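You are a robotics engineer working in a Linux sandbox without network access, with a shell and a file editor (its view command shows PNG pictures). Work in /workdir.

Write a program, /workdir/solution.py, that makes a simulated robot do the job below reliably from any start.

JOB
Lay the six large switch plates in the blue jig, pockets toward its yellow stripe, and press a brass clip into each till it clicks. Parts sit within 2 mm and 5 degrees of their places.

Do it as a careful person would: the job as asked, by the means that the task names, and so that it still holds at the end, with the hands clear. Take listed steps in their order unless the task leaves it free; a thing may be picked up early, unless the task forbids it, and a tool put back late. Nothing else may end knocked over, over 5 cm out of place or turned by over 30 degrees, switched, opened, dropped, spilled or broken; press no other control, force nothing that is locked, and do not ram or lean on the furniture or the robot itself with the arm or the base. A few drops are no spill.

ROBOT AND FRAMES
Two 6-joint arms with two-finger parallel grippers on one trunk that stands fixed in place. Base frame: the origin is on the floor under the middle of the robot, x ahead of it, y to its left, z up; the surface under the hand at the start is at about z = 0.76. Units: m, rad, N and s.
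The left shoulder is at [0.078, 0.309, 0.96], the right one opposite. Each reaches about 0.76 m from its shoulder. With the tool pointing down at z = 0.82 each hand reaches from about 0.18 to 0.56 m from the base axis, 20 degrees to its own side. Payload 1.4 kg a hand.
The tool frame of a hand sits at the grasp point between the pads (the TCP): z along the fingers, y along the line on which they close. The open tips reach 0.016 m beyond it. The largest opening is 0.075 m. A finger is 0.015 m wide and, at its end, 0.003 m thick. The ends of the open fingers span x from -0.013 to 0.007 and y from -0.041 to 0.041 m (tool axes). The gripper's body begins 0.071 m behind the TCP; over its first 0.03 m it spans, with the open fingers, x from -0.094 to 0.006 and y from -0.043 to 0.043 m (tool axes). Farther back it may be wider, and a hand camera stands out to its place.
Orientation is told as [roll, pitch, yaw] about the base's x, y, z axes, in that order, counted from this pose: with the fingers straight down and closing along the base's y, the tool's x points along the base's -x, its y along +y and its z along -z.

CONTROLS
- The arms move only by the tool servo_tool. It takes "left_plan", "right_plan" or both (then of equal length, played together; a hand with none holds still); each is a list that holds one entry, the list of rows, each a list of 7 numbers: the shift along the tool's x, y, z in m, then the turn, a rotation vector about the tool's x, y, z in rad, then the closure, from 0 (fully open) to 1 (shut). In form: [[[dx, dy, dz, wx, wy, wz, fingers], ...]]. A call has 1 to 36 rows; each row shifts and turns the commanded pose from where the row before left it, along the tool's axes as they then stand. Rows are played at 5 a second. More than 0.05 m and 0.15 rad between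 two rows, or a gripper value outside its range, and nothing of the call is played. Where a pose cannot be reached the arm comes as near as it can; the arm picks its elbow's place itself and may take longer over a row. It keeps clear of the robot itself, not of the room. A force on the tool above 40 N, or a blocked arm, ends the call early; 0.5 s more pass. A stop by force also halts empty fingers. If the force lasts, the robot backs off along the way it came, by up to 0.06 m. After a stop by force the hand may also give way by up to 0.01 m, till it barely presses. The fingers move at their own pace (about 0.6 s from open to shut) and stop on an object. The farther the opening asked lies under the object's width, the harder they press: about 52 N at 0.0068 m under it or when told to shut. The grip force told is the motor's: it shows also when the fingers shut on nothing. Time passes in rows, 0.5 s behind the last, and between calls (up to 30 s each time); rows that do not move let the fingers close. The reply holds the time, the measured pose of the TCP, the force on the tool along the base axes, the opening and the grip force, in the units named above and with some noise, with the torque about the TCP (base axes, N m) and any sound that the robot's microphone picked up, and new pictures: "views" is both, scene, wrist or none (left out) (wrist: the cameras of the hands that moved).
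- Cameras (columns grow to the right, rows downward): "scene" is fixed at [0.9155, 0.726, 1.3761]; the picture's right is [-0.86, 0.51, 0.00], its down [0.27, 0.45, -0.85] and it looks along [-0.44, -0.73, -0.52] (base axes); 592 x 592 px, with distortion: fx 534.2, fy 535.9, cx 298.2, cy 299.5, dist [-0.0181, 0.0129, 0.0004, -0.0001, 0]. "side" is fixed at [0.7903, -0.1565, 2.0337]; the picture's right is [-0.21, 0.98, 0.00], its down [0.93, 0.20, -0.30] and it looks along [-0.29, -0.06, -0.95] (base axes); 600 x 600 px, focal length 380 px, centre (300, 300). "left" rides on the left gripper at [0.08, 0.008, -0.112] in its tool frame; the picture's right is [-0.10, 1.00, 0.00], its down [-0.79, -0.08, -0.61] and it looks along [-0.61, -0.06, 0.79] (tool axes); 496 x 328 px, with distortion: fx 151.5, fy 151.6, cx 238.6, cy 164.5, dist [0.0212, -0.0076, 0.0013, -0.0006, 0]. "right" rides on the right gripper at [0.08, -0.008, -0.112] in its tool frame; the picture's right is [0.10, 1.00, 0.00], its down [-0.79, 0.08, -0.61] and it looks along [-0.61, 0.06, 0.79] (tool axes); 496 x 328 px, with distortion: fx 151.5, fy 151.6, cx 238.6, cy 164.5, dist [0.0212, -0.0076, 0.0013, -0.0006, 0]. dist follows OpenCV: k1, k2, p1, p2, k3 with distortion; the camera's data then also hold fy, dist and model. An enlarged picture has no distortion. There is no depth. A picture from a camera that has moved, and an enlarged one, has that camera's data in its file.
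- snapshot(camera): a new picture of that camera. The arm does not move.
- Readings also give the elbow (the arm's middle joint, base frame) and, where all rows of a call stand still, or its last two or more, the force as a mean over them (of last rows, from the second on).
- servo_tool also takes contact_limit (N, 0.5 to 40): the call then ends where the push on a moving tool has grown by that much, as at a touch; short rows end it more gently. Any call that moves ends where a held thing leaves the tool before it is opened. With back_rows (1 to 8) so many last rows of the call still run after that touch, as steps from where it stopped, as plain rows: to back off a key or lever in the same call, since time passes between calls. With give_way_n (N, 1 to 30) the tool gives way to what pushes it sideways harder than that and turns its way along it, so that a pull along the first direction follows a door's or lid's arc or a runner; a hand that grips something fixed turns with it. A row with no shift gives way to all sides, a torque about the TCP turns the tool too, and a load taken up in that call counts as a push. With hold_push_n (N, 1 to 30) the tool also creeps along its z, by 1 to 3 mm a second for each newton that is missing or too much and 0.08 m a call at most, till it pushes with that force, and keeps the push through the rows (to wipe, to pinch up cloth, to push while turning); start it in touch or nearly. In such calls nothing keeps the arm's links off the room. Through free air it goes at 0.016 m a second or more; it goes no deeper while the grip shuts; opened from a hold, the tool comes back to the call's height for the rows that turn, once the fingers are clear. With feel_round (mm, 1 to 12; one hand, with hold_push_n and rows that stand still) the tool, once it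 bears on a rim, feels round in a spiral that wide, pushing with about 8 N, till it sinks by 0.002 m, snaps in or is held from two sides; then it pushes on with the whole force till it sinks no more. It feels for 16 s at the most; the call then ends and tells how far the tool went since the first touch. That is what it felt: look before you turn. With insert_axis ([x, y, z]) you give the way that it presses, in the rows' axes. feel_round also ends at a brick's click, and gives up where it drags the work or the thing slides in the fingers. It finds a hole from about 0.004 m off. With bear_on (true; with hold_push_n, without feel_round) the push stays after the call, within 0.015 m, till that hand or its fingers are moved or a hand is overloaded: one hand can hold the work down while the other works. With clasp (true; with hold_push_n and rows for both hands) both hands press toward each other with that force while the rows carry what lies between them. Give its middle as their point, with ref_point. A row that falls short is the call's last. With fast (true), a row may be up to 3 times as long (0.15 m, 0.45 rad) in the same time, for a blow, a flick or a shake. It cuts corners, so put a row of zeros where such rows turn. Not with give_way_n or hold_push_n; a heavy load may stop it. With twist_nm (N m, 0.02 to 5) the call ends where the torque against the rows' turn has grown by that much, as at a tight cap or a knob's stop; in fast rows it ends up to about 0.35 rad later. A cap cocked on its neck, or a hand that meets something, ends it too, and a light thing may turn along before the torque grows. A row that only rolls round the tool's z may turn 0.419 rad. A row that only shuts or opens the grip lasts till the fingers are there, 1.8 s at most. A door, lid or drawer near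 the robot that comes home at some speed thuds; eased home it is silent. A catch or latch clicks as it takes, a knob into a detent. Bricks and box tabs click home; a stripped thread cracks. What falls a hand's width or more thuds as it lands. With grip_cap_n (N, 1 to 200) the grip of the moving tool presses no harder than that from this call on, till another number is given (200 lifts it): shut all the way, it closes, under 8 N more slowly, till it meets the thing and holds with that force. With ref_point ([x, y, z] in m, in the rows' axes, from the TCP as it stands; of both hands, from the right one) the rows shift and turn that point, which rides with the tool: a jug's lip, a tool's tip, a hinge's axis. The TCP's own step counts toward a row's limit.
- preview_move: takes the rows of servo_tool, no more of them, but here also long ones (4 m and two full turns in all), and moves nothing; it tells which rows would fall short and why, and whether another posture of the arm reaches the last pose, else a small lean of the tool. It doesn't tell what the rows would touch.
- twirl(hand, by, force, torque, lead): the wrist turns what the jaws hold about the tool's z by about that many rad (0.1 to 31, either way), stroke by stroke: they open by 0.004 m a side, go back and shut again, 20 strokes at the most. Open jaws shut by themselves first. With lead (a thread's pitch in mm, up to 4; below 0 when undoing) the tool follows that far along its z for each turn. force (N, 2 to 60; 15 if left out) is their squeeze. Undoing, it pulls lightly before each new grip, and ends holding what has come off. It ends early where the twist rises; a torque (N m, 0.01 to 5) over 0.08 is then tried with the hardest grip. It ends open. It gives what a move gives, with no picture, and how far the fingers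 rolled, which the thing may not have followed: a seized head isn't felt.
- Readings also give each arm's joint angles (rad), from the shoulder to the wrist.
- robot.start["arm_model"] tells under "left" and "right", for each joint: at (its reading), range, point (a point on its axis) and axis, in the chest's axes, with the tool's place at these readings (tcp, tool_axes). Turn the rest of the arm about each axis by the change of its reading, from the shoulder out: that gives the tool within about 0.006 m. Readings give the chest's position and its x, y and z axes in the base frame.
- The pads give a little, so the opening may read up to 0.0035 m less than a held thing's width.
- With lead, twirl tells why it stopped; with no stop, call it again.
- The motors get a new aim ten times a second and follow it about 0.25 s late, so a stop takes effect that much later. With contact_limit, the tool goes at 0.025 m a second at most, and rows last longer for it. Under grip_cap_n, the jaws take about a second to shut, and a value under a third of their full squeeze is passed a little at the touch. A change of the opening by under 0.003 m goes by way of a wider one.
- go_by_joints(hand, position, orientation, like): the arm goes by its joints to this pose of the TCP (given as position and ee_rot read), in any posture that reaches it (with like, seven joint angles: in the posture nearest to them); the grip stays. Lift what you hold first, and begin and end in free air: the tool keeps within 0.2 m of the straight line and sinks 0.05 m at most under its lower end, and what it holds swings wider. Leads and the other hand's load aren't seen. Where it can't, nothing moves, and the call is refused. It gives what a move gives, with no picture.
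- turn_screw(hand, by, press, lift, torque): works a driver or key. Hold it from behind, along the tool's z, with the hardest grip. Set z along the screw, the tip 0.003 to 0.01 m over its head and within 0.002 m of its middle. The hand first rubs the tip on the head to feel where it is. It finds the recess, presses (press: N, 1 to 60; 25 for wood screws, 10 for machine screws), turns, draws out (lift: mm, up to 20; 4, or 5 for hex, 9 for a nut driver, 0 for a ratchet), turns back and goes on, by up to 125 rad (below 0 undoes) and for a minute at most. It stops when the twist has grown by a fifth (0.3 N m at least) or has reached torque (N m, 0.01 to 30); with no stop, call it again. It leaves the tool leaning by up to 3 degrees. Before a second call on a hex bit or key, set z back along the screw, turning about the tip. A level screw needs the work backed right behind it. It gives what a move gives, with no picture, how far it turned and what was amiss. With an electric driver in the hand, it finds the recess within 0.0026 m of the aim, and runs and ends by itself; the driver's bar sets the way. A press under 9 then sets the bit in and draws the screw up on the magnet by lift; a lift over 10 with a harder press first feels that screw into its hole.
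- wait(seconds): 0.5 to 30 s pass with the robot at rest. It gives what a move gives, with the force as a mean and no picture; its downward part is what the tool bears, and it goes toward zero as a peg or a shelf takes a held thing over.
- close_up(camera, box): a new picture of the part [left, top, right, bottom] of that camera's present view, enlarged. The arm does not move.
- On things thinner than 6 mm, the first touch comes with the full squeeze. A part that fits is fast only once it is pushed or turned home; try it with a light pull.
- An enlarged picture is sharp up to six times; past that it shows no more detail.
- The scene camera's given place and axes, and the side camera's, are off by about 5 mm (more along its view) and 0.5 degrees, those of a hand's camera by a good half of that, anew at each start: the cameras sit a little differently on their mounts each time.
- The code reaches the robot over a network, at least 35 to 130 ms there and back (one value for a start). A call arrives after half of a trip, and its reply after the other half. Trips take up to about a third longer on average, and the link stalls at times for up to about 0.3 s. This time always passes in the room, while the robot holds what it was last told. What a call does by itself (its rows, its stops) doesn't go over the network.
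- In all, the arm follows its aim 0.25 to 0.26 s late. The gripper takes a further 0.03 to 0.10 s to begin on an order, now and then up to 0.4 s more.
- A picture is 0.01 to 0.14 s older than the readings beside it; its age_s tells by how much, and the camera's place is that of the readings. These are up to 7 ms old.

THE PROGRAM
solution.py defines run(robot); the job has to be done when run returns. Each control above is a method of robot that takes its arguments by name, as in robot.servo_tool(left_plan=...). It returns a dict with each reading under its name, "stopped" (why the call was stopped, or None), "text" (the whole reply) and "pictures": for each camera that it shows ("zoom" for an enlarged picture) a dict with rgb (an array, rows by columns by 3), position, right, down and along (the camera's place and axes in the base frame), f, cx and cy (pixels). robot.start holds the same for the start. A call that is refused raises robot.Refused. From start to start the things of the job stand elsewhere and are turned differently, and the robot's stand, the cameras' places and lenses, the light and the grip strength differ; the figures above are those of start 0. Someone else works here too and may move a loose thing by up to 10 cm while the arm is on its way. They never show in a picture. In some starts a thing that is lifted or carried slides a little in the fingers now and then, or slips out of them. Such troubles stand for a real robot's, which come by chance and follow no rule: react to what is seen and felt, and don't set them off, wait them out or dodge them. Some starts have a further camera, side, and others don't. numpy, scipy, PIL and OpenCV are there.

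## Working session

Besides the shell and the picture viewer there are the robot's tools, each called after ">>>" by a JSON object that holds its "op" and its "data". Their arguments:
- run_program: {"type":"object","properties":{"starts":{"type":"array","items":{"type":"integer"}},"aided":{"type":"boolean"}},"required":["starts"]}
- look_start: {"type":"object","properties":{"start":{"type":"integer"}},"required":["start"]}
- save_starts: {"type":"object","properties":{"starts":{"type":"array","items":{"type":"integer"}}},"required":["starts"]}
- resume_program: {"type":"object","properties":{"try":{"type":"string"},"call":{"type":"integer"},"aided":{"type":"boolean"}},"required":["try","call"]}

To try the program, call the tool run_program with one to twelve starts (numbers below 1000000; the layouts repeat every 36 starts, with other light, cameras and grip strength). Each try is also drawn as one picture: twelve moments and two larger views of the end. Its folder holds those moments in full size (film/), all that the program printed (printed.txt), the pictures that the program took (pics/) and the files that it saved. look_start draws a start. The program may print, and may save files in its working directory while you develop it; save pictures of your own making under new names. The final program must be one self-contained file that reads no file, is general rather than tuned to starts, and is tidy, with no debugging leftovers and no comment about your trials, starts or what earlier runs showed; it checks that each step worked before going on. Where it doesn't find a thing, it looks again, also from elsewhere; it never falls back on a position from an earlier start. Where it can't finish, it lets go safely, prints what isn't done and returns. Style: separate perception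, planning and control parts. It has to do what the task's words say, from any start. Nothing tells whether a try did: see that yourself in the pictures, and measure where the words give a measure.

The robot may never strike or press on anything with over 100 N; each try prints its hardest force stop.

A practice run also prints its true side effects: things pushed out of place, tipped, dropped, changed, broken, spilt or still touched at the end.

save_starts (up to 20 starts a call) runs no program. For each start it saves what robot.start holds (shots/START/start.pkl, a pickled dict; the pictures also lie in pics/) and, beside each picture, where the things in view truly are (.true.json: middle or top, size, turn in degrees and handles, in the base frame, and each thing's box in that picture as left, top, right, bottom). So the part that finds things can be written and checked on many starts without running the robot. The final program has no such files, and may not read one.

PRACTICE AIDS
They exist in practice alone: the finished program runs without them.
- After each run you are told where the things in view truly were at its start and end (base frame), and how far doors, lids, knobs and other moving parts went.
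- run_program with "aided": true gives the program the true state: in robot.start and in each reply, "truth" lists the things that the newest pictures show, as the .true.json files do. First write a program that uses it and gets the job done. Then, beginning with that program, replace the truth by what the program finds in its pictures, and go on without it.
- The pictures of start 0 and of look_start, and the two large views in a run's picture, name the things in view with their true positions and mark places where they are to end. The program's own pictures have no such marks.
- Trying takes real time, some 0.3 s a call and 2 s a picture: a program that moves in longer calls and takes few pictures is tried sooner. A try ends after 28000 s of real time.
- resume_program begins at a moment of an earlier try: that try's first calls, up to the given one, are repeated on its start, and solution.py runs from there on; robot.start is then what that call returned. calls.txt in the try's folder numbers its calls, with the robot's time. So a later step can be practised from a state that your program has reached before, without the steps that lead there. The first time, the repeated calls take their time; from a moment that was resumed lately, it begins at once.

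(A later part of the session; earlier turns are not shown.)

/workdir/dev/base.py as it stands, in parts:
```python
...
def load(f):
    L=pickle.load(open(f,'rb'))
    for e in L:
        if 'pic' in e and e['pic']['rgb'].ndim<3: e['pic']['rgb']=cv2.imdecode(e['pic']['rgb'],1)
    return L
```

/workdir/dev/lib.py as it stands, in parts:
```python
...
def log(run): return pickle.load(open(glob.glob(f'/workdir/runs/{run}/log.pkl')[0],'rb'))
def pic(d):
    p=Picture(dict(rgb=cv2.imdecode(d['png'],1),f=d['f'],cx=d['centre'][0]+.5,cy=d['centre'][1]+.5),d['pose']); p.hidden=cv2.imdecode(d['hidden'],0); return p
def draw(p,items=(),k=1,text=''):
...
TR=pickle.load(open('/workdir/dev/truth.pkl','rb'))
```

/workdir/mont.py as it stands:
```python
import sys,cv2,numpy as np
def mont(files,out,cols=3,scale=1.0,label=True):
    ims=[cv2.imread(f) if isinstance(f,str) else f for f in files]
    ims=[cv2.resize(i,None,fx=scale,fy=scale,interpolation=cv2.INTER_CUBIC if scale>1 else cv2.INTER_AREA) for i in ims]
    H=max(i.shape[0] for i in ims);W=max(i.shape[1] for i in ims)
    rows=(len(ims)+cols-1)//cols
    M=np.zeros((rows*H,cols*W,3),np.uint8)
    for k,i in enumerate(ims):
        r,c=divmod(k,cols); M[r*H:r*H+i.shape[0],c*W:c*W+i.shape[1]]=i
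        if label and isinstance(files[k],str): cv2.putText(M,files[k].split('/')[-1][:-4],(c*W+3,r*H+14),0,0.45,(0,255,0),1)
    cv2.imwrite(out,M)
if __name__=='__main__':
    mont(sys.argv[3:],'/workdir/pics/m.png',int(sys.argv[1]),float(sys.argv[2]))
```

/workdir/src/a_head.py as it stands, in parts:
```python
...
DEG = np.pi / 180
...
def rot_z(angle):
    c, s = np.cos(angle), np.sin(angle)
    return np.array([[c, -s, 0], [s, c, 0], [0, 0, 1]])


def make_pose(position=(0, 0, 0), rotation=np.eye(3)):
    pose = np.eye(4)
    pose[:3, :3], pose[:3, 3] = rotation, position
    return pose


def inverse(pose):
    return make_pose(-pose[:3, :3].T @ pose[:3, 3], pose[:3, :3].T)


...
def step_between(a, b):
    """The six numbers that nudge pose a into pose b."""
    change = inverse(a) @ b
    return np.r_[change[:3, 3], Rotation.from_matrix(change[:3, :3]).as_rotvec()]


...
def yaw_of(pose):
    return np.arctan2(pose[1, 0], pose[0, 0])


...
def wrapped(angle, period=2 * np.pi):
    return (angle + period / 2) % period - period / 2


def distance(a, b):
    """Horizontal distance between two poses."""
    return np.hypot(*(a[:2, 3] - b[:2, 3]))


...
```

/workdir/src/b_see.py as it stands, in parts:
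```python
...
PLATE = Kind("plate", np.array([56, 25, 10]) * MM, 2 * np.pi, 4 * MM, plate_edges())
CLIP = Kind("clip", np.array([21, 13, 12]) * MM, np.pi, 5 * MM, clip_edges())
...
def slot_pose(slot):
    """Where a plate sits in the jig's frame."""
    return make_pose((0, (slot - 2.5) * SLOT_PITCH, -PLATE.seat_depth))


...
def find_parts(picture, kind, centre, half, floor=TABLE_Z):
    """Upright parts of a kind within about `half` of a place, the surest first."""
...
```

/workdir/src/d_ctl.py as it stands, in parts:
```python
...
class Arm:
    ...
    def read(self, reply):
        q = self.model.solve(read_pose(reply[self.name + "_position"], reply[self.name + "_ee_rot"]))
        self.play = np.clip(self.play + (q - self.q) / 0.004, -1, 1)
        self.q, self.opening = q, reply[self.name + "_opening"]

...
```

>>> {"op": "run_program", "data": {"starts": [14,25,30], "aided": true}}

```text
start 14: the program ran to its end; ended at 60 s after 28 calls; force stops 0; side effects: none; picture: runs/012_start14/film.png
truly, at the start (base frame, m): large switch plate middle [0.506, -0.2, 0.765], turned 73.0 degrees; large switch plate middle [0.441, -0.377, 0.765], turned 11.0 degrees; large switch plate middle [0.556, -0.44, 0.765], turned -144.0 degrees; large switch plate middle [0.511, -0.514, 0.765], turned 127.0 degrees; large switch plate middle [0.504, -0.286, 0.765], turned 166.0 degrees; large switch plate middle [0.616, -0.53, 0.765], turned -117.0 degrees; brass contact clip middle [0.504, 0.107, 0.766], turned -36.0 degrees; brass contact clip middle [0.351, 0.275, 0.766], turned 140.0 degrees; brass contact clip middle [0.53, 0.149, 0.766], turned -72.0 degrees; brass contact clip middle [0.482, -0.124, 0.766], turned -34.0 degrees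; brass contact clip middle [0.454, -0.047, 0.766], turned 99.0 degrees; brass contact clip middle [0.575, 0.277, 0.766], turned 144.0 degrees; contact clip middle [0.51, -0.058, 0.765], turned 129.0 degrees; contact clip middle [0.527, -0.06, 0.765], turned 106.0 degrees; contact clip middle [0.516, -0.046, 0.765], turned 108.0 degrees; contact clip middle [0.513, -0.03, 0.765], turned -134.0 degrees
truly, at the end (base frame, m): large switch plate middle [0.506, -0.2, 0.765], turned 73.0 degrees; large switch plate middle [0.441, -0.377, 0.765], turned 11.0 degrees; large switch plate middle [0.556, -0.44, 0.765], turned -144.0 degrees; large switch plate middle [0.511, -0.514, 0.765], turned 127.0 degrees; large switch plate middle [0.504, -0.286, 0.765], turned 166.0 degrees; large switch plate middle [0.616, -0.53, 0.765], turned -117.0 degrees; brass contact clip middle [0.504, 0.107, 0.766], turned -36.0 degrees; brass contact clip middle [0.351, 0.275, 0.766], turned 140.0 degrees; brass contact clip middle [0.53, 0.149, 0.766], turned -72.0 degrees; brass contact clip middle [0.482, -0.124, 0.766], turned -34.0 degrees; brass contact clip middle [0.454, -0.047, 0.766], turned 99.0 degrees; brass contact clip middle [0.575, 0.277, 0.766], turned 144.0 degrees; contact clip middle [0.527, -0.06, 0.765], turned 106.0 degrees; contact clip middle [0.51, -0.058, 0.765], turned 129.0 degrees; contact clip middle [0.549, -0.056, 0.765], turned -90.0 degrees; contact clip middle [0.536, -0.052, 0.765], turned 109.0 degrees
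[5.4, 1.1, 2.6, 1.6, 0.5, 1.4, 1.3, 0.3, 0.7, 1.6]
plate q 0 tilt 0.00 ahead 0.000 [ 0.506 -0.2  ]
Traceback (most recent call last):
  File "solution.py", line 1112, in run
    try: body(Proxy(robot))
         ~~~~^^^^^^^^^^^^^^
  File "solution.py", line 1137, in body
    held = job.pick(arm, part, grasp); job.loose.remove(part)
  File "solution.py", line 1060, in pick
    raise Setback(f"the {kind.name} is not under the hand")
<run_path>.Setback: the plate is not under the hand

t 60 calls 28 cpu 6

start 25: the program ran to its end; ended at 472 s after 273 calls; force stops 0; side effects: none; picture: runs/012_start25/film.png
truly, at the start (base frame, m): large switch plate middle [0.455, -0.238, 0.765], turned -139.0 degrees; large switch plate middle [0.43, -0.322, 0.765], turned 26.0 degrees; large switch plate middle [0.466, -0.519, 0.765], turned 147.0 degrees; large switch plate middle [0.55, -0.233, 0.765], turned 18.0 degrees; large switch plate middle [0.512, -0.39, 0.765], turned 17.0 degrees; large switch plate middle [0.626, -0.467, 0.765], turned 6.0 degrees; brass contact clip middle [0.503, -0.107, 0.766], turned 67.0 degrees; brass contact clip middle [0.389, 0.202, 0.766], turned -75.0 degrees; brass contact clip middle [0.456, 0.075, 0.766], turned -169.0 degrees; brass contact clip middle [0.585, -0.161, 0.766], turned 147.0 degrees; brass contact clip middle [0.539, -0.145, 0.766], turned 152.0 degrees; brass contact clip middle [0.521, 0.258, 0.766], turned -83.0 degrees; contact clip middle [0.51, -0.008, 0.765], turned 129.0 degrees; contact clip middle [0.513, 0.02, 0.765], turned -134.0 degrees; contact clip middle [0.516, 0.004, 0.765], turned 108.0 degrees; contact clip middle [0.522, 0.036, 0.765], turned -161.0 degrees
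truly, at the end (base frame, m): large switch plate middle [0.455, -0.238, 0.765], turned -139.0 degrees; large switch plate middle [0.395, -0.155, 0.773], turned 0.0 degrees; large switch plate middle [0.466, -0.519, 0.765], turned 147.0 degrees; large switch plate middle [0.55, -0.233, 0.765], turned 18.0 degrees; large switch plate middle [0.512, -0.39, 0.765], turned 17.0 degrees; large switch plate middle [0.626, -0.467, 0.765], turned 6.0 degrees; brass contact clip middle [0.409, -0.151, 0.784], turned -1.0 degrees; brass contact clip middle [0.389, 0.202, 0.766], turned -75.0 degrees; brass contact clip middle [0.456, 0.075, 0.766], turned -169.0 degrees; brass contact clip middle [0.585, -0.161, 0.766], turned 147.0 degrees; brass contact clip middle [0.539, -0.145, 0.766], turned 152.0 degrees; brass contact clip middle [0.521, 0.258, 0.766], turned -83.0 degrees; contact clip middle [0.51, -0.008, 0.765], turned 129.0 degrees; contact clip middle [0.527, -0.01, 0.765], turned 106.0 degrees; contact clip middle [0.516, 0.004, 0.765], turned 108.0 degrees; contact clip middle [0.536, -0.002, 0.765], turned 109.0 degrees
-> 2.9 [-0.4 -0.4  2.8  5.4 -1.4  1. ] [-3. -1.  2.]  
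fe 5 [1.7 0.  2.5] -> 3.8 [ 4.3  1.6  4.5 22.7  9.5  6.1] [ 0.  0. 10.]  the right tool went since the first touch: [0.0006, -0.0002, -0.0003]
st 5 [-0.5 -0.1  3.2] -> 3.9 [ 1.   0.4  3.8  3.6 -6.1  4.6] [-0.  0.  5.]  
ti 3 [-0.8  1.7  0. ] -> 3.2 [ -0.3  -0.4   2.6   6.6 -12.3   0.5] [-3. -1.  2.]  
fe 5 [ 2.6 -1.2 -1.6] -> 2.0 [  8.4   0.2   3.7  19.8 -64.9  -2.2] [ 1. -1.  9.]  the right tool went since the first touch: [0.0003, -0.0004, 0.0002]
st 6 [-0.2  0.7  1.3] -> 2.6 [-0.5 -0.4  3.2  2.7 -0.1 -2.7] [ 0. -0.  4.]  
ti 3 [-1.3 -0.8  0. ] -> 3.6 [ -0.3  -0.4   2.8  18.  -21.    0.8] [-3. -2.  3.]  
fe 4 [-1.1 -1.5 -0.6] -> 2.9 [  3.    0.1   3.3  10.  -27.2  17.3] [-0.  1. 10.]  the right tool went since the first touch: [0.0006, 0.0001, -0.0003]
8 2.3 [2.5, 0.0, 9.5] ['the right tool went since the first touch: [0.0013, -0.0005, -0.001]']
left at [-0.4  0.2  0.   0.3  1.6 14.5] 0.00
clip q 0 tilt 0.00 ahead 0.000 [ 0.503 -0.107]
st 11 [-1.6 -0.7  1.9] -> 2.9 [ -0.7  -0.2   2.6  -4.5 -10.8   3.5] [2. 1. 5.]  
ti 3 [-1.3  2.   0. ] -> 3.6 [-5.3 -3.1  3.6 -5.9 26.8 -0.2] [-2. -1.  3.]  
fe 3 [ 1.6  1.2 -1.9] -> 2.5 [ 0.8  1.   2.9 16.3 16.7 -9. ] [-1. -1.  8.]  the right tool went since the first touch: [-0.0001, -0.0002, -0.0001]
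st 5 [-1.2 -0.1  1. ] -> 3.4 [ 0.9  0.6  3.5  3.3  2.2 -2.3] [-2. -0.  2.]  
ti 3 [1.3 1.  0. ] -> 1.4 [-2.9 -3.6  2.  -6.4  5.6 10.6] [-3. -2.  2.]  
fe 5 [ 1.2  0.7 -1.6] -> 0.6 [  7.3   3.9   1.5  57.1 -34.   -9.5] [2. 1. 9.]  the right tool went since the first touch: [0.0006, -0.0005, -0.0003]
st 11 [-1.   0.6 -2.9] -> 2.2 [-1.8 -0.2  2.3 -2.3 15.2 -0.6] [-3. -0.  2.]  
ti 3 [-1.9 -1.9  0. ] -> 2.9 [-5.8 -6.2  2.  -4.  26.4 -4.6] [-2. -1.  4.]  
fe 5 [ 1.7 -1.4 -2.8] -> 1.8 [  2.3  -0.2   1.8  22.7 -14.2  -6. ] [2. 0. 8.]  the right tool went since the first touch: [0.0001, -0.0002, 0.0001]
st 5 [-0.6 -0.3  0.2] -> 2.9 [ -1.3  -1.8   2.4  -1.7 -10.3  -0.2] [0. 0. 6.]  
ti 3 [1.2 1.3 0. ] -> 2.6 [-0.9 -3.8  2.4  2.7 10.2  1.6] [-2. -2.  2.]  
fe 4 [-1.4  1.7  0.3] -> 2.0 [-0.2  2.3  1.8 17.3  5.7 -5.1] [ 2.  1. 10.]  the right tool went since the first touch: [0.0005, -0.0004, -0.0003]
8 0.4 [-0.4, -1.3, 7.7] ['the right tool went since the first touch: [-0.0001, -0.001, -0.0001]']
14 0.0 [-1.3, -1.3, 13.0] []
20 -0.2 [-3.4, -1.4, 18.4] []
26 -0.2 [-2.1, -1.4, 23.4] []
30 -0.7 [-2.7, -1.6, 28.1] []
left at [ 1.8 -0.4 -0.   0.1 -0.3 80.6] 0.11
t 471 calls 273 cpu 13

start 30: the program ran to its end; ended at 54 s after 28 calls; force stops 0; side effects: none; picture: runs/012_start30/film.png
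truly, at the start (base frame, m): large switch plate middle [0.54, -0.363, 0.765], turned 28.0 degrees; large switch plate middle [0.441, -0.26, 0.765], turned 10.0 degrees; large switch plate middle [0.489, -0.487, 0.765], turned -80.0 degrees; large switch plate middle [0.561, -0.144, 0.765], turned -134.0 degrees; large switch plate middle [0.686, -0.393, 0.765], turned 35.0 degrees; large switch plate middle [0.462, -0.122, 0.765], turned 70.0 degrees; brass contact clip middle [0.278, 0.179, 0.766], turned 58.0 degrees; brass contact clip middle [0.261, 0.047, 0.766], turned -152.0 degrees; brass contact clip middle [0.622, 0.318, 0.766], turned -11.0 degrees; brass contact clip middle [0.525, 0.127, 0.766], turned -75.0 degrees; brass contact clip middle [0.564, 0.212, 0.766], turned -177.0 degrees; brass contact clip middle [0.522, 0.231, 0.766], turned 127.0 degrees; steel clip dish middle [0.53, 0.025, 0.765], turned 94.0 degrees; assembled switch plate middle [0.639, -0.233, 0.762], turned 85.0 degrees; assembled switch plate middle [0.63, -0.27, 0.762], turned 85.0 degrees; moulded switch plate middle [0.653, -0.106, 0.762], turned -63.0 degrees
truly, at the end (base frame, m): large switch plate middle [0.54, -0.363, 0.765], turned 28.0 degrees; large switch plate middle [0.441, -0.26, 0.765], turned 10.0 degrees; large switch plate middle [0.489, -0.487, 0.765], turned -80.0 degrees; large switch plate middle [0.561, -0.144, 0.765], turned -134.0 degrees; large switch plate middle [0.686, -0.393, 0.765], turned 35.0 degrees; large switch plate middle [0.462, -0.122, 0.765], turned 70.0 degrees; brass contact clip middle [0.278, 0.179, 0.766], turned 58.0 degrees; brass contact clip middle [0.261, 0.047, 0.766], turned -152.0 degrees; brass contact clip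 middle [0.622, 0.318, 0.766], turned -11.0 degrees; brass contact clip middle [0.525, 0.127, 0.766], turned -75.0 degrees; brass contact clip middle [0.564, 0.212, 0.766], turned -177.0 degrees; brass contact clip middle [0.522, 0.231, 0.766], turned 127.0 degrees; assembled switch plate middle [0.63, -0.27, 0.762], turned 85.0 degrees; assembled switch plate middle [0.625, -0.308, 0.762], turned 84.0 degrees; assembled switch plate middle [0.639, -0.233, 0.762], turned 85.0 degrees; assembled switch plate middle [0.647, -0.272, 0.762], turned 85.0 degrees
[2.4, 0.6, 0.8, 1.7, 1.4, 3.9, 1.2, 0.8, 1.0, 1.6, 0.4]
plate q 0 tilt 0.00 ahead 0.000 [ 0.441 -0.26 ]
Traceback (most recent call last):
  File "solution.py", line 1112, in run
    try: body(Proxy(robot))
         ~~~~^^^^^^^^^^^^^^
  File "solution.py", line 1137, in body
    held = job.pick(arm, part, grasp); job.loose.remove(part)
  File "solution.py", line 1060, in pick
    raise Setback(f"the {kind.name} is not under the hand")
<run_path>.Setback: the plate is not under the hand

t 53 calls 28 cpu 7
```

```bash
cd /workdir && head -8 runs/012_start25/printed.txt; cat > dev/show.py <<'E'
exec(open('/workdir/dev/lib.py').read())
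# usage: show.py run tags first last cols
run=sys.argv[1]; tags=sys.argv[2].split(','); a=int(sys.argv[3]); b=int(sys.argv[4]); cols=int(sys.argv[5]) if len(sys.argv)>5 else 3
ims=[]
K={'plate':PLATE,'clip':CLIP}
for e in log(run):
    if 'picture' in e and (e['tag'] in tags or tags==['all']) and a<=e['call']<=b:
        p=pic(e['picture']); items=[]; t=f"{e['call']} {e['tag']}"
        edges=e['edges'] if 'edges' in e else K[e['kind']].edges if 'kind' in e else None
        for f in ([e['fit']] if e.get('fit') else [])+list(e.get('fits',[])):
            items.append((K[f['kind']].edges if 'kind' in f else edges,f['pose'])); t+=' %.2f/%.2f'%(f['score'],f['seen'])
        ims.append(draw(p,items,1,t+' '+str(e.get('note',''))))
print(len(ims)); mont(ims[:15],'pics/m.png',cols,1)
E
python3 dev/show.py 012_start14 hover 0 99; cp pics/m.png pics/m1.png;python3 dev/show.py 012_start30 hover 0 99; cp pics/m.png pics/m2.png; python3 dev/show.py 012_start25 hover,held,jig 26 52; python3 - <<'E'
import cv2,numpy as np
a=[cv2.imread(f'/workdir/pics/{n}.png') for n in ('m1','m2','m')]
top=np.hstack([a[0][:328,:496],a[1][:328,:496],np.zeros((328,a[2].shape[1]-992,3),np.uint8)])
cv2.imwrite('/workdir/pics/m.png',np.vstack([top,a[2][:328*3]]))
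E
```

```text
[1.9, 1.4, 1.3, 0.9, 4.4, 1.4, 1.4, 1.4, 0.7, 0.4]
plate q 0 tilt 0.00 ahead 0.000 [ 0.43  -0.322]
st 11 [0.2 0.1 0.5] -> 2.5 [-0.2 -0.   2.9  3.1  2.4  0.5] [3. 1. 3.]  
ti 3 [1.1 0.8 0. ] -> 3.4 [-0.5 -0.4  2.7  6.5  2.   1.2] [-3. -1.  3.]  
fe 3 [-1.8 -1.8  2.2] -> 1.8 [-0.  -0.3  2.9  8.1  9.8  6.8] [-3. -1.  9.]  the right tool went since the first touch: [0.0001, 0.0, 0.0]
st 10 [-0.2  0.8  0.4] -> 3.4 [-0.4 -0.4  3.   5.8 -4.3 -1.1] [ 2. -1.  6.]  
ti 3 [1.7 1.5 0. ] -> 2.9 [-0.4 -0.4  2.8  5.4 -1.4  1. ] [-3. -1.  2.]  
fe 5 [1.7 0.  2.5] -> 3.8 [ 4.3  1.6  4.5 22.7  9.5  6.1] [ 0.  0. 10.]  the right tool went since the first touch: [0.0006, -0.0002, -0.0003]
1
1
11Traceback (most recent call last):
  File "<stdin>", line 3, in <module>
    return _nx.concatenate(arrs, 1, dtype=dtype, casting=casting)
           ~~~~~~~~~~~~~~~^^^^^^^^^^^^^^^^^^^^^^^^^^^^^^^^^^^^^^^
ValueError: all the input array dimensions except for the concatenation axis must match exactly, but along dimension 0, the array at index 0 has size 324 and the array at index 2 has size 328
```

View /workdir/pics/m.png

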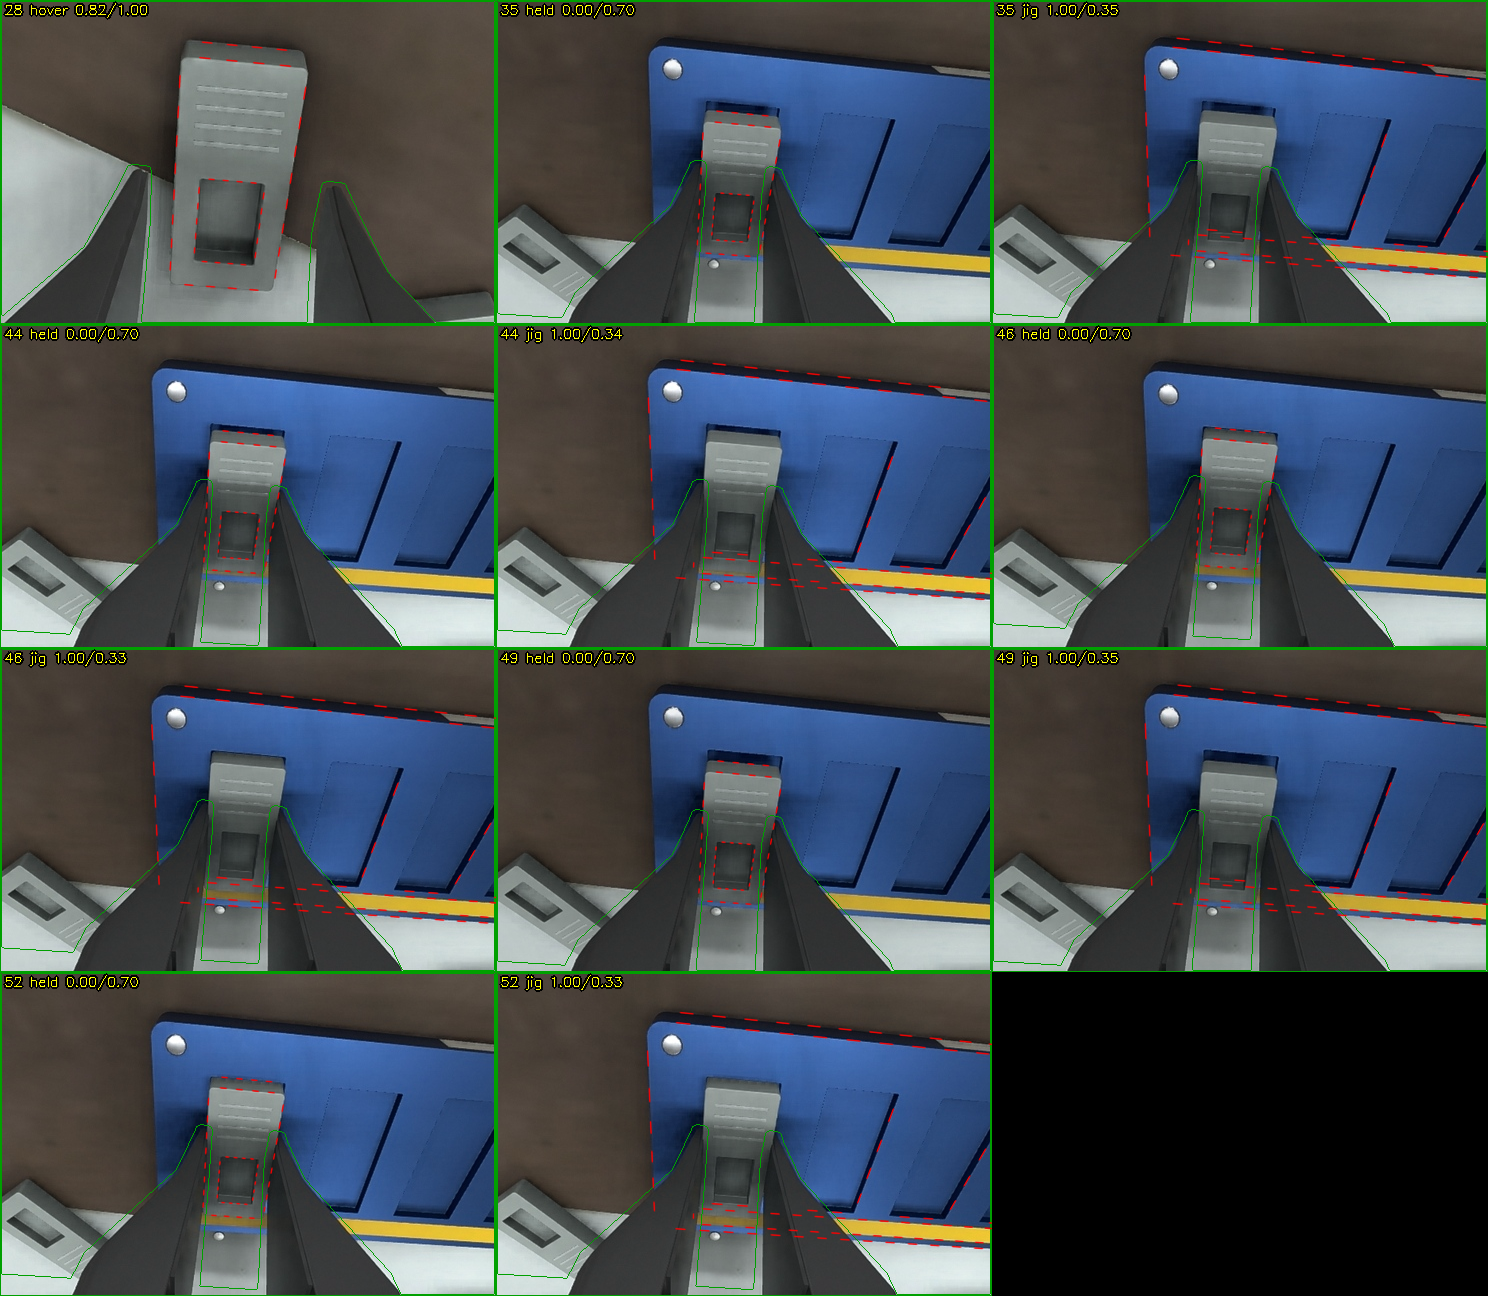

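```bash
cd /workdir && cat > /tmp/s2.py <<'E'
exec(open('dev/lib.py').read())
L=log('012_start25')
for e in L:
    if e['tag']=='grip': print('grip',e['call'],e['miss']*1e3,e['opening'])
    if e['tag']=='hover' and 'was' in e: print('hover',e['call'],step_between(e['was'],e['fit']['pose'])*1e3,e['fit']['pose'][:3,3])
    if e['tag']=='held':
        h=e
    if e['tag']=='jig' and 30<e['call']<75:
        J=e['fit']['pose']; p=e['picture']['pose']
        print(e['call'],'held',step_between(h['was'],h['fit']['pose'])*1e3,'jig z',J[2,3].round(4),'plate in jig',(inverse(J@slot_pose(0))@h['fit']['pose'])[:3,3]*1e3, 'plate in cam',(inverse(p)@h['fit']['pose'])[:3,3]*1e3)
for e in L:
    if e['tag']=='call' and 26<e['call']<48 and e['n']=='servo_tool':
        r=e['r']; print(e['call'],len(e['kw']['right_plan'][0]),r['right_position'],r['right_force'],r['right_opening'])
E
python3 /tmp/s2.py; python3 - <<'E'
import cv2,numpy as np
a=[cv2.imread(f'/workdir/pics/{n}.png') for n in ('m1','m2')]
cv2.imwrite('/workdir/pics/m.png',np.hstack([a[0][:324,:496],a[1][:324,:496]]))
E
```

```text
hover 28 [ 0.003 -1.054  0.209  0.201  1.111 -2.759] [ 0.43  -0.322  0.758]
grip 32 [ 1.502  0.454  1.194 -1.073 -3.771  3.639] 0.0242
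35 held [-0.182  0.252  1.046 -1.578 10.96   1.209] jig z 0.7711 plate in jig [-0.325 -0.237 10.548] plate in cam [ -0.683 -15.944 151.956]
44 held [-0.274  0.028  0.244 -0.544  7.492  0.453] jig z 0.7705 plate in jig [0.162 0.142 6.418] plate in cam [ -0.627 -16.005 151.598]
46 held [-0.007 -0.019  0.215  0.012 -4.223 -0.3  ] jig z 0.7703 plate in jig [-0.167 -0.034  2.858] plate in cam [ -0.645 -15.878 151.424]
49 held [-0.122 -0.037  0.117 -0.139  2.774  0.604] jig z 0.7705 plate in jig [ 1.457 -0.601  7.603] plate in cam [ -0.669 -15.903 151.254]
52 held [ 0.315  0.027 -0.336 -0.055 -5.389 -0.155] jig z 0.7709 plate in jig [-0.467 -0.386  2.705] plate in cam [ -0.673 -15.864 151.714]
55 held [-0.151  0.008  0.14  -0.012  1.413  1.134] jig z 0.7711 plate in jig [-0.148 -1.647  9.075] plate in cam [ -0.65  -15.896 151.512]
58 held [-0.024 -0.001  0.045 -0.01   0.789 -0.236] jig z 0.77 plate in jig [-0.025 -0.265  2.852] plate in cam [ -0.648 -15.887 151.461]
62 held [ 0.098 -0.004 -0.169 -0.086 -1.061 -0.387] jig z 0.7706 plate in jig [-0.998 -1.515  6.021] plate in cam [ -0.663 -15.915 151.655]
70 held [-0.144  0.016  0.195 -0.08   3.109  0.329] jig z 0.7703 plate in jig [-0.175  0.768  7.882] plate in cam [ -0.633 -15.906 151.414]
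72 held [-0.033 -0.045  0.112  0.204 -1.926 -1.278] jig z 0.7709 plate in jig [-0.375 -0.391  3.01 ] plate in cam [ -0.674 -15.865 151.303]
hover 149 [ 1.155  0.427 -1.523 -0.302  0.047 -0.515] [ 0.504 -0.105  0.756]
grip 155 [ 0.647  0.465  1.686 -1.904 -2.399 -0.152] 0.0119
27 3 [0.4282, -0.3227, 0.7955] [-0.3, -0.4, 0.9] 0.0355
29 2 [0.4285, -0.322, 0.7949] [-1.3, 0.4, -2.4] 0.0355
30 2 [0.4292, -0.3223, 0.7955] [1.8, 0.7, -1.2] 0.0355
31 4 [0.4283, -0.3226, 0.7779] [0.6, 0.5, 0.4] 0.0355
32 3 [0.4285, -0.3229, 0.7769] [2.1, -0.1, 2.6] 0.0242
33 11 [0.3915, -0.1531, 0.8104] [-2.6, -1.5, -0.1] 0.0242
34 3 [0.3929, -0.1548, 0.7963] [-0.1, 0.2, 1.2] 0.0242
36 2 [0.3908, -0.1549, 0.7902] [-1.3, -0.6, 0.9] 0.0242
37 2 [0.3934, -0.1548, 0.7908] [1.7, 1.4, -1.0] 0.0242
38 2 [0.3938, -0.1543, 0.7928] [1.8, 0.0, -1.7] 0.0242
39 2 [0.3936, -0.154, 0.7923] [0.7, 1.5, -1.7] 0.0242
40 2 [0.3936, -0.1539, 0.7923] [-0.1, -0.1, 0.7] 0.0242
41 2 [0.3936, -0.1543, 0.7923] [0.0, -0.2, -0.7] 0.0242
42 2 [0.3938, -0.1543, 0.7923] [0.6, 0.3, -0.9] 0.0242
43 2 [0.3937, -0.1543, 0.7923] [-0.5, -0.4, -0.7] 0.0242
45 5 [0.3932, -0.1541, 0.7884] [2.7, 0.7, 3.4] 0.0242
47 4 [0.3929, -0.1547, 0.7955] [0.8, -0.1, -1.3] 0.0242
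```

View /workdir/pics/m.png

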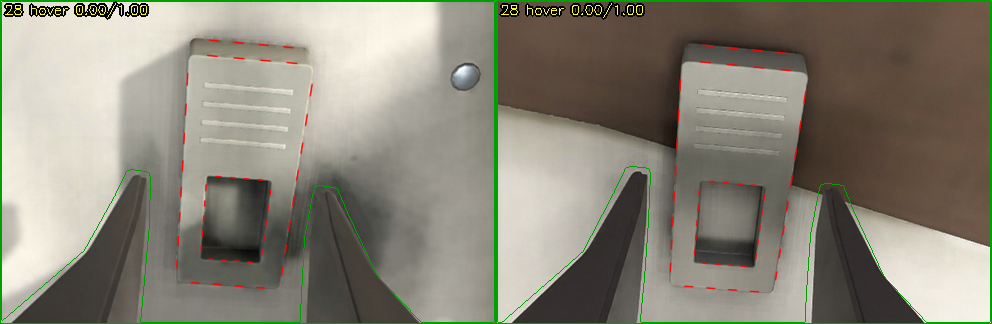

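```bash
cd /workdir && cat > /tmp/s3.py <<'E'
exec(open('dev/lib.py').read())
L=log('012_start25'); ims=[]
for e in L:
    if e['tag']=='sight' and e['kind']=='clip': ims.append(draw(pic(e['picture']),[(CLIP.edges,e['fits'][0]['pose'])],1,'sight')); print(e['fits'][0]['pose'][:3,3])
    if e['tag']=='hover' and e['call']==149: ims.append(draw(pic(e['picture']),[(CLIP.edges,e['fit']['pose'])],1,'hover'))
    if e['tag']=='held': h=e
    if e['tag']=='hover' and e['call']>155:
        if e['kind']=='plate':
            ims.append(draw(pic(e['picture']),[(PLATE.edges,e['fit']['pose']),(CLIP.edges,h['fit']['pose'])],1,str(e['call'])))
        else: ims.append(draw(pic(e['picture']),[(CLIP.edges,e['fit']['pose'])],1,str(e['call'])))
mont(ims[:8]+ims[-4:],'pics/m.png',3,1)
E
python3 /tmp/s3.py
```

```text
[ 0.504 -0.106  0.758]
```

View /workdir/pics/m.png

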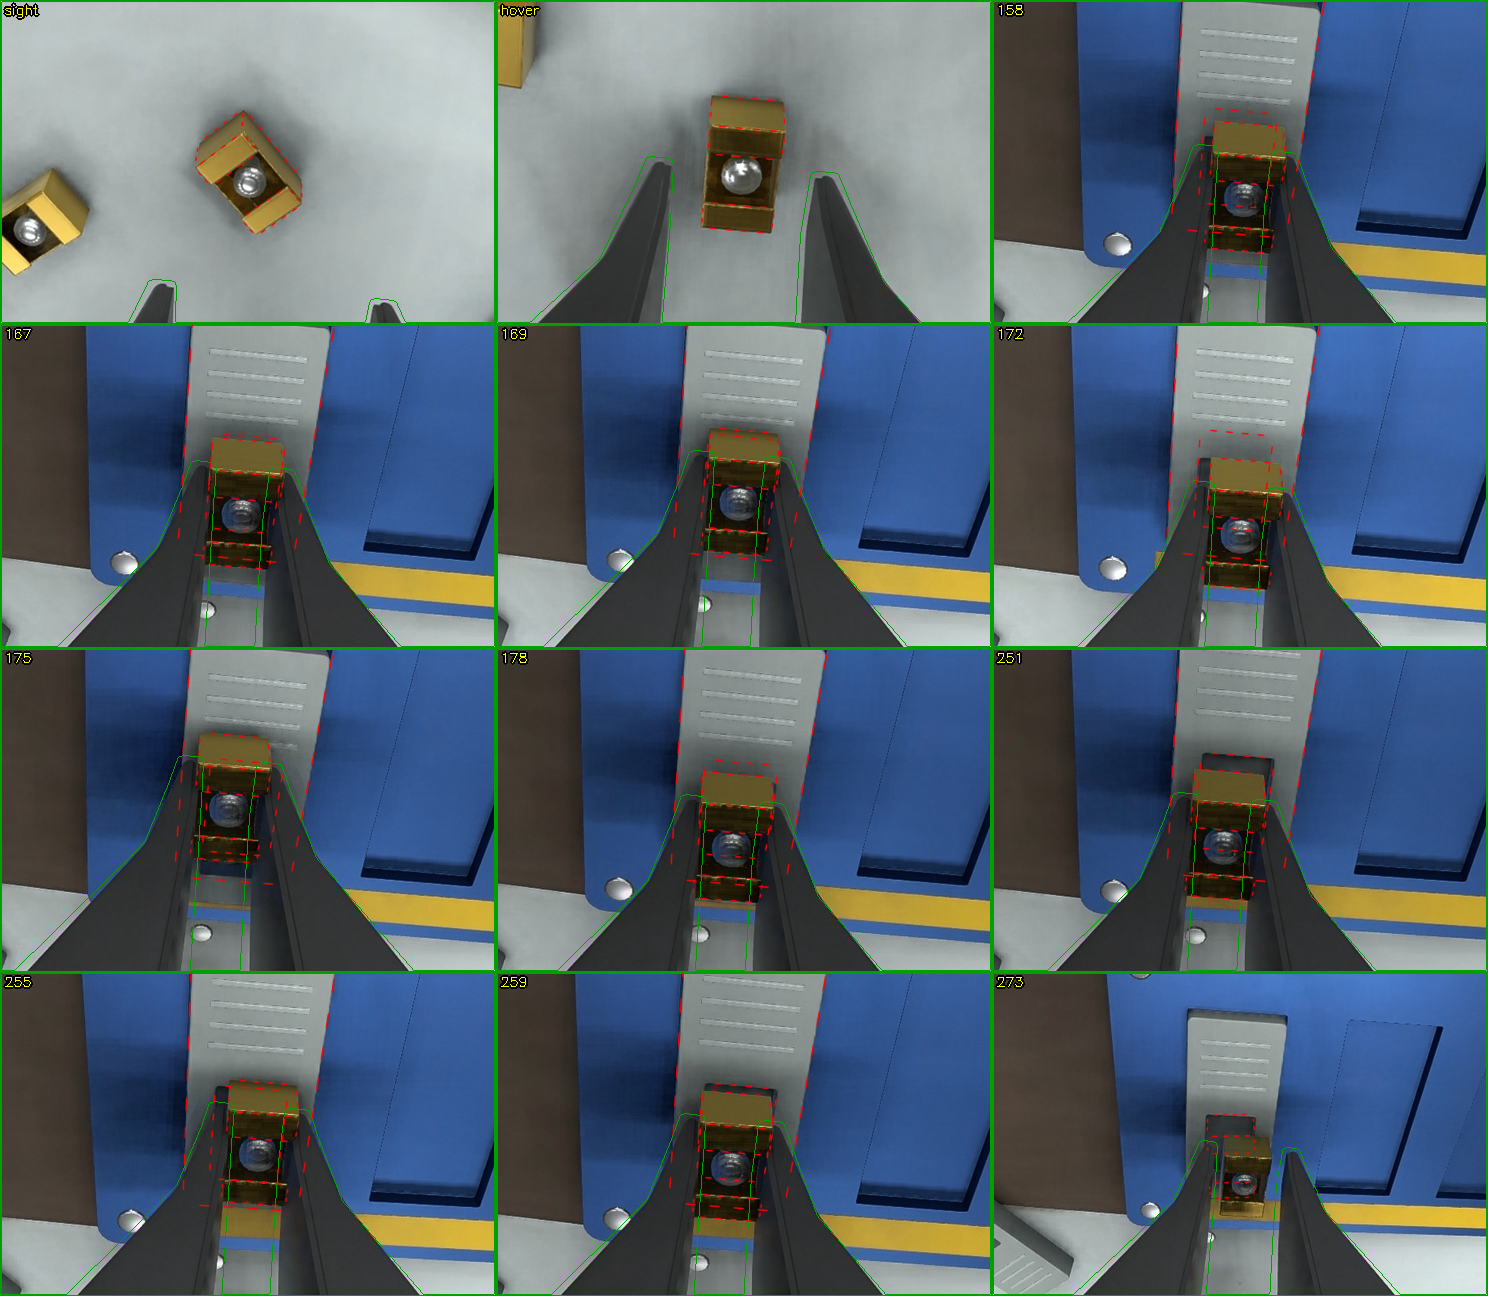

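```bash
cd /workdir && cat > /tmp/det2.py <<'E'
exec(open('/workdir/dev/lib.py').read())
JT=pickle.load(open('dev/jigtrue.pkl','rb'))
lk=likeness
likeness=lambda *a:1.0
ims=[]; st={}
for run in sys.argv[1:]:
    L=log(run); s=int(run.split('start')[1])%36; e=[e for e in L if e['tag']=='cal'][0]; J=e['jig']
    W=J@inverse(make_pose((*JT[s],0.772)))
    for e in L:
        if e['tag']=='survey':
            p=pic(e['picture']); out=[]; bad=0
            for kind,nm in((PLATE,'large'),(CLIP,'brass')):
                tr=[W@make_pose((*t['centre'][:2],0.76),rot_z(t['yaw']*DEG)) for t in TR[s] if nm in t['name']]
                F=find_parts(p,kind,e['point'],0.14); D=st.setdefault(kind.name,dict(tp=[],fp=[],z=[]))
                for f in F:
                    k=min(tr,key=lambda t:distance(t,f.pose)); ok=distance(k,f.pose)<0.006 and abs(wrapped(yaw_of(f.pose)-yaw_of(k),kind.period))<0.15
                    D['tp' if ok else 'fp'].append((round(f.score,2),round(lk(p,kind,f.pose),2))); 
                    if not ok: out.append((kind.edges,f.pose)); bad=1
            if bad: ims.append(draw(p,out))
for k,D in st.items(): print(k,len(D['tp']),np.array(sorted(D['tp'])[:8]).tolist(),'fp',len(D['fp']),np.array(sorted(D['fp'])[-12:]).tolist())
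if ims: mont(ims[:9],'pics/m.png',3,1)
E
python3 /tmp/det2.py 010_start8 010_start22 010_start35
```

```text
plate 31 [[0.79, 1.0], [0.85, 1.0], [0.86, 1.0], [0.87, 1.0], [0.88, 1.0], [0.88, 1.0], [0.88, 1.0], [0.88, 1.0]] fp 1 [[0.76, 0.9]]
clip 38 [[0.71, 1.0], [0.71, 1.0], [0.75, 1.0], [0.76, 1.0], [0.79, 1.0], [0.79, 1.0], [0.81, 1.0], [0.82, 1.0]] fp 4 [[0.71, 0.84], [0.72, 0.58], [0.77, 1.0], [0.78, 0.45]]
```

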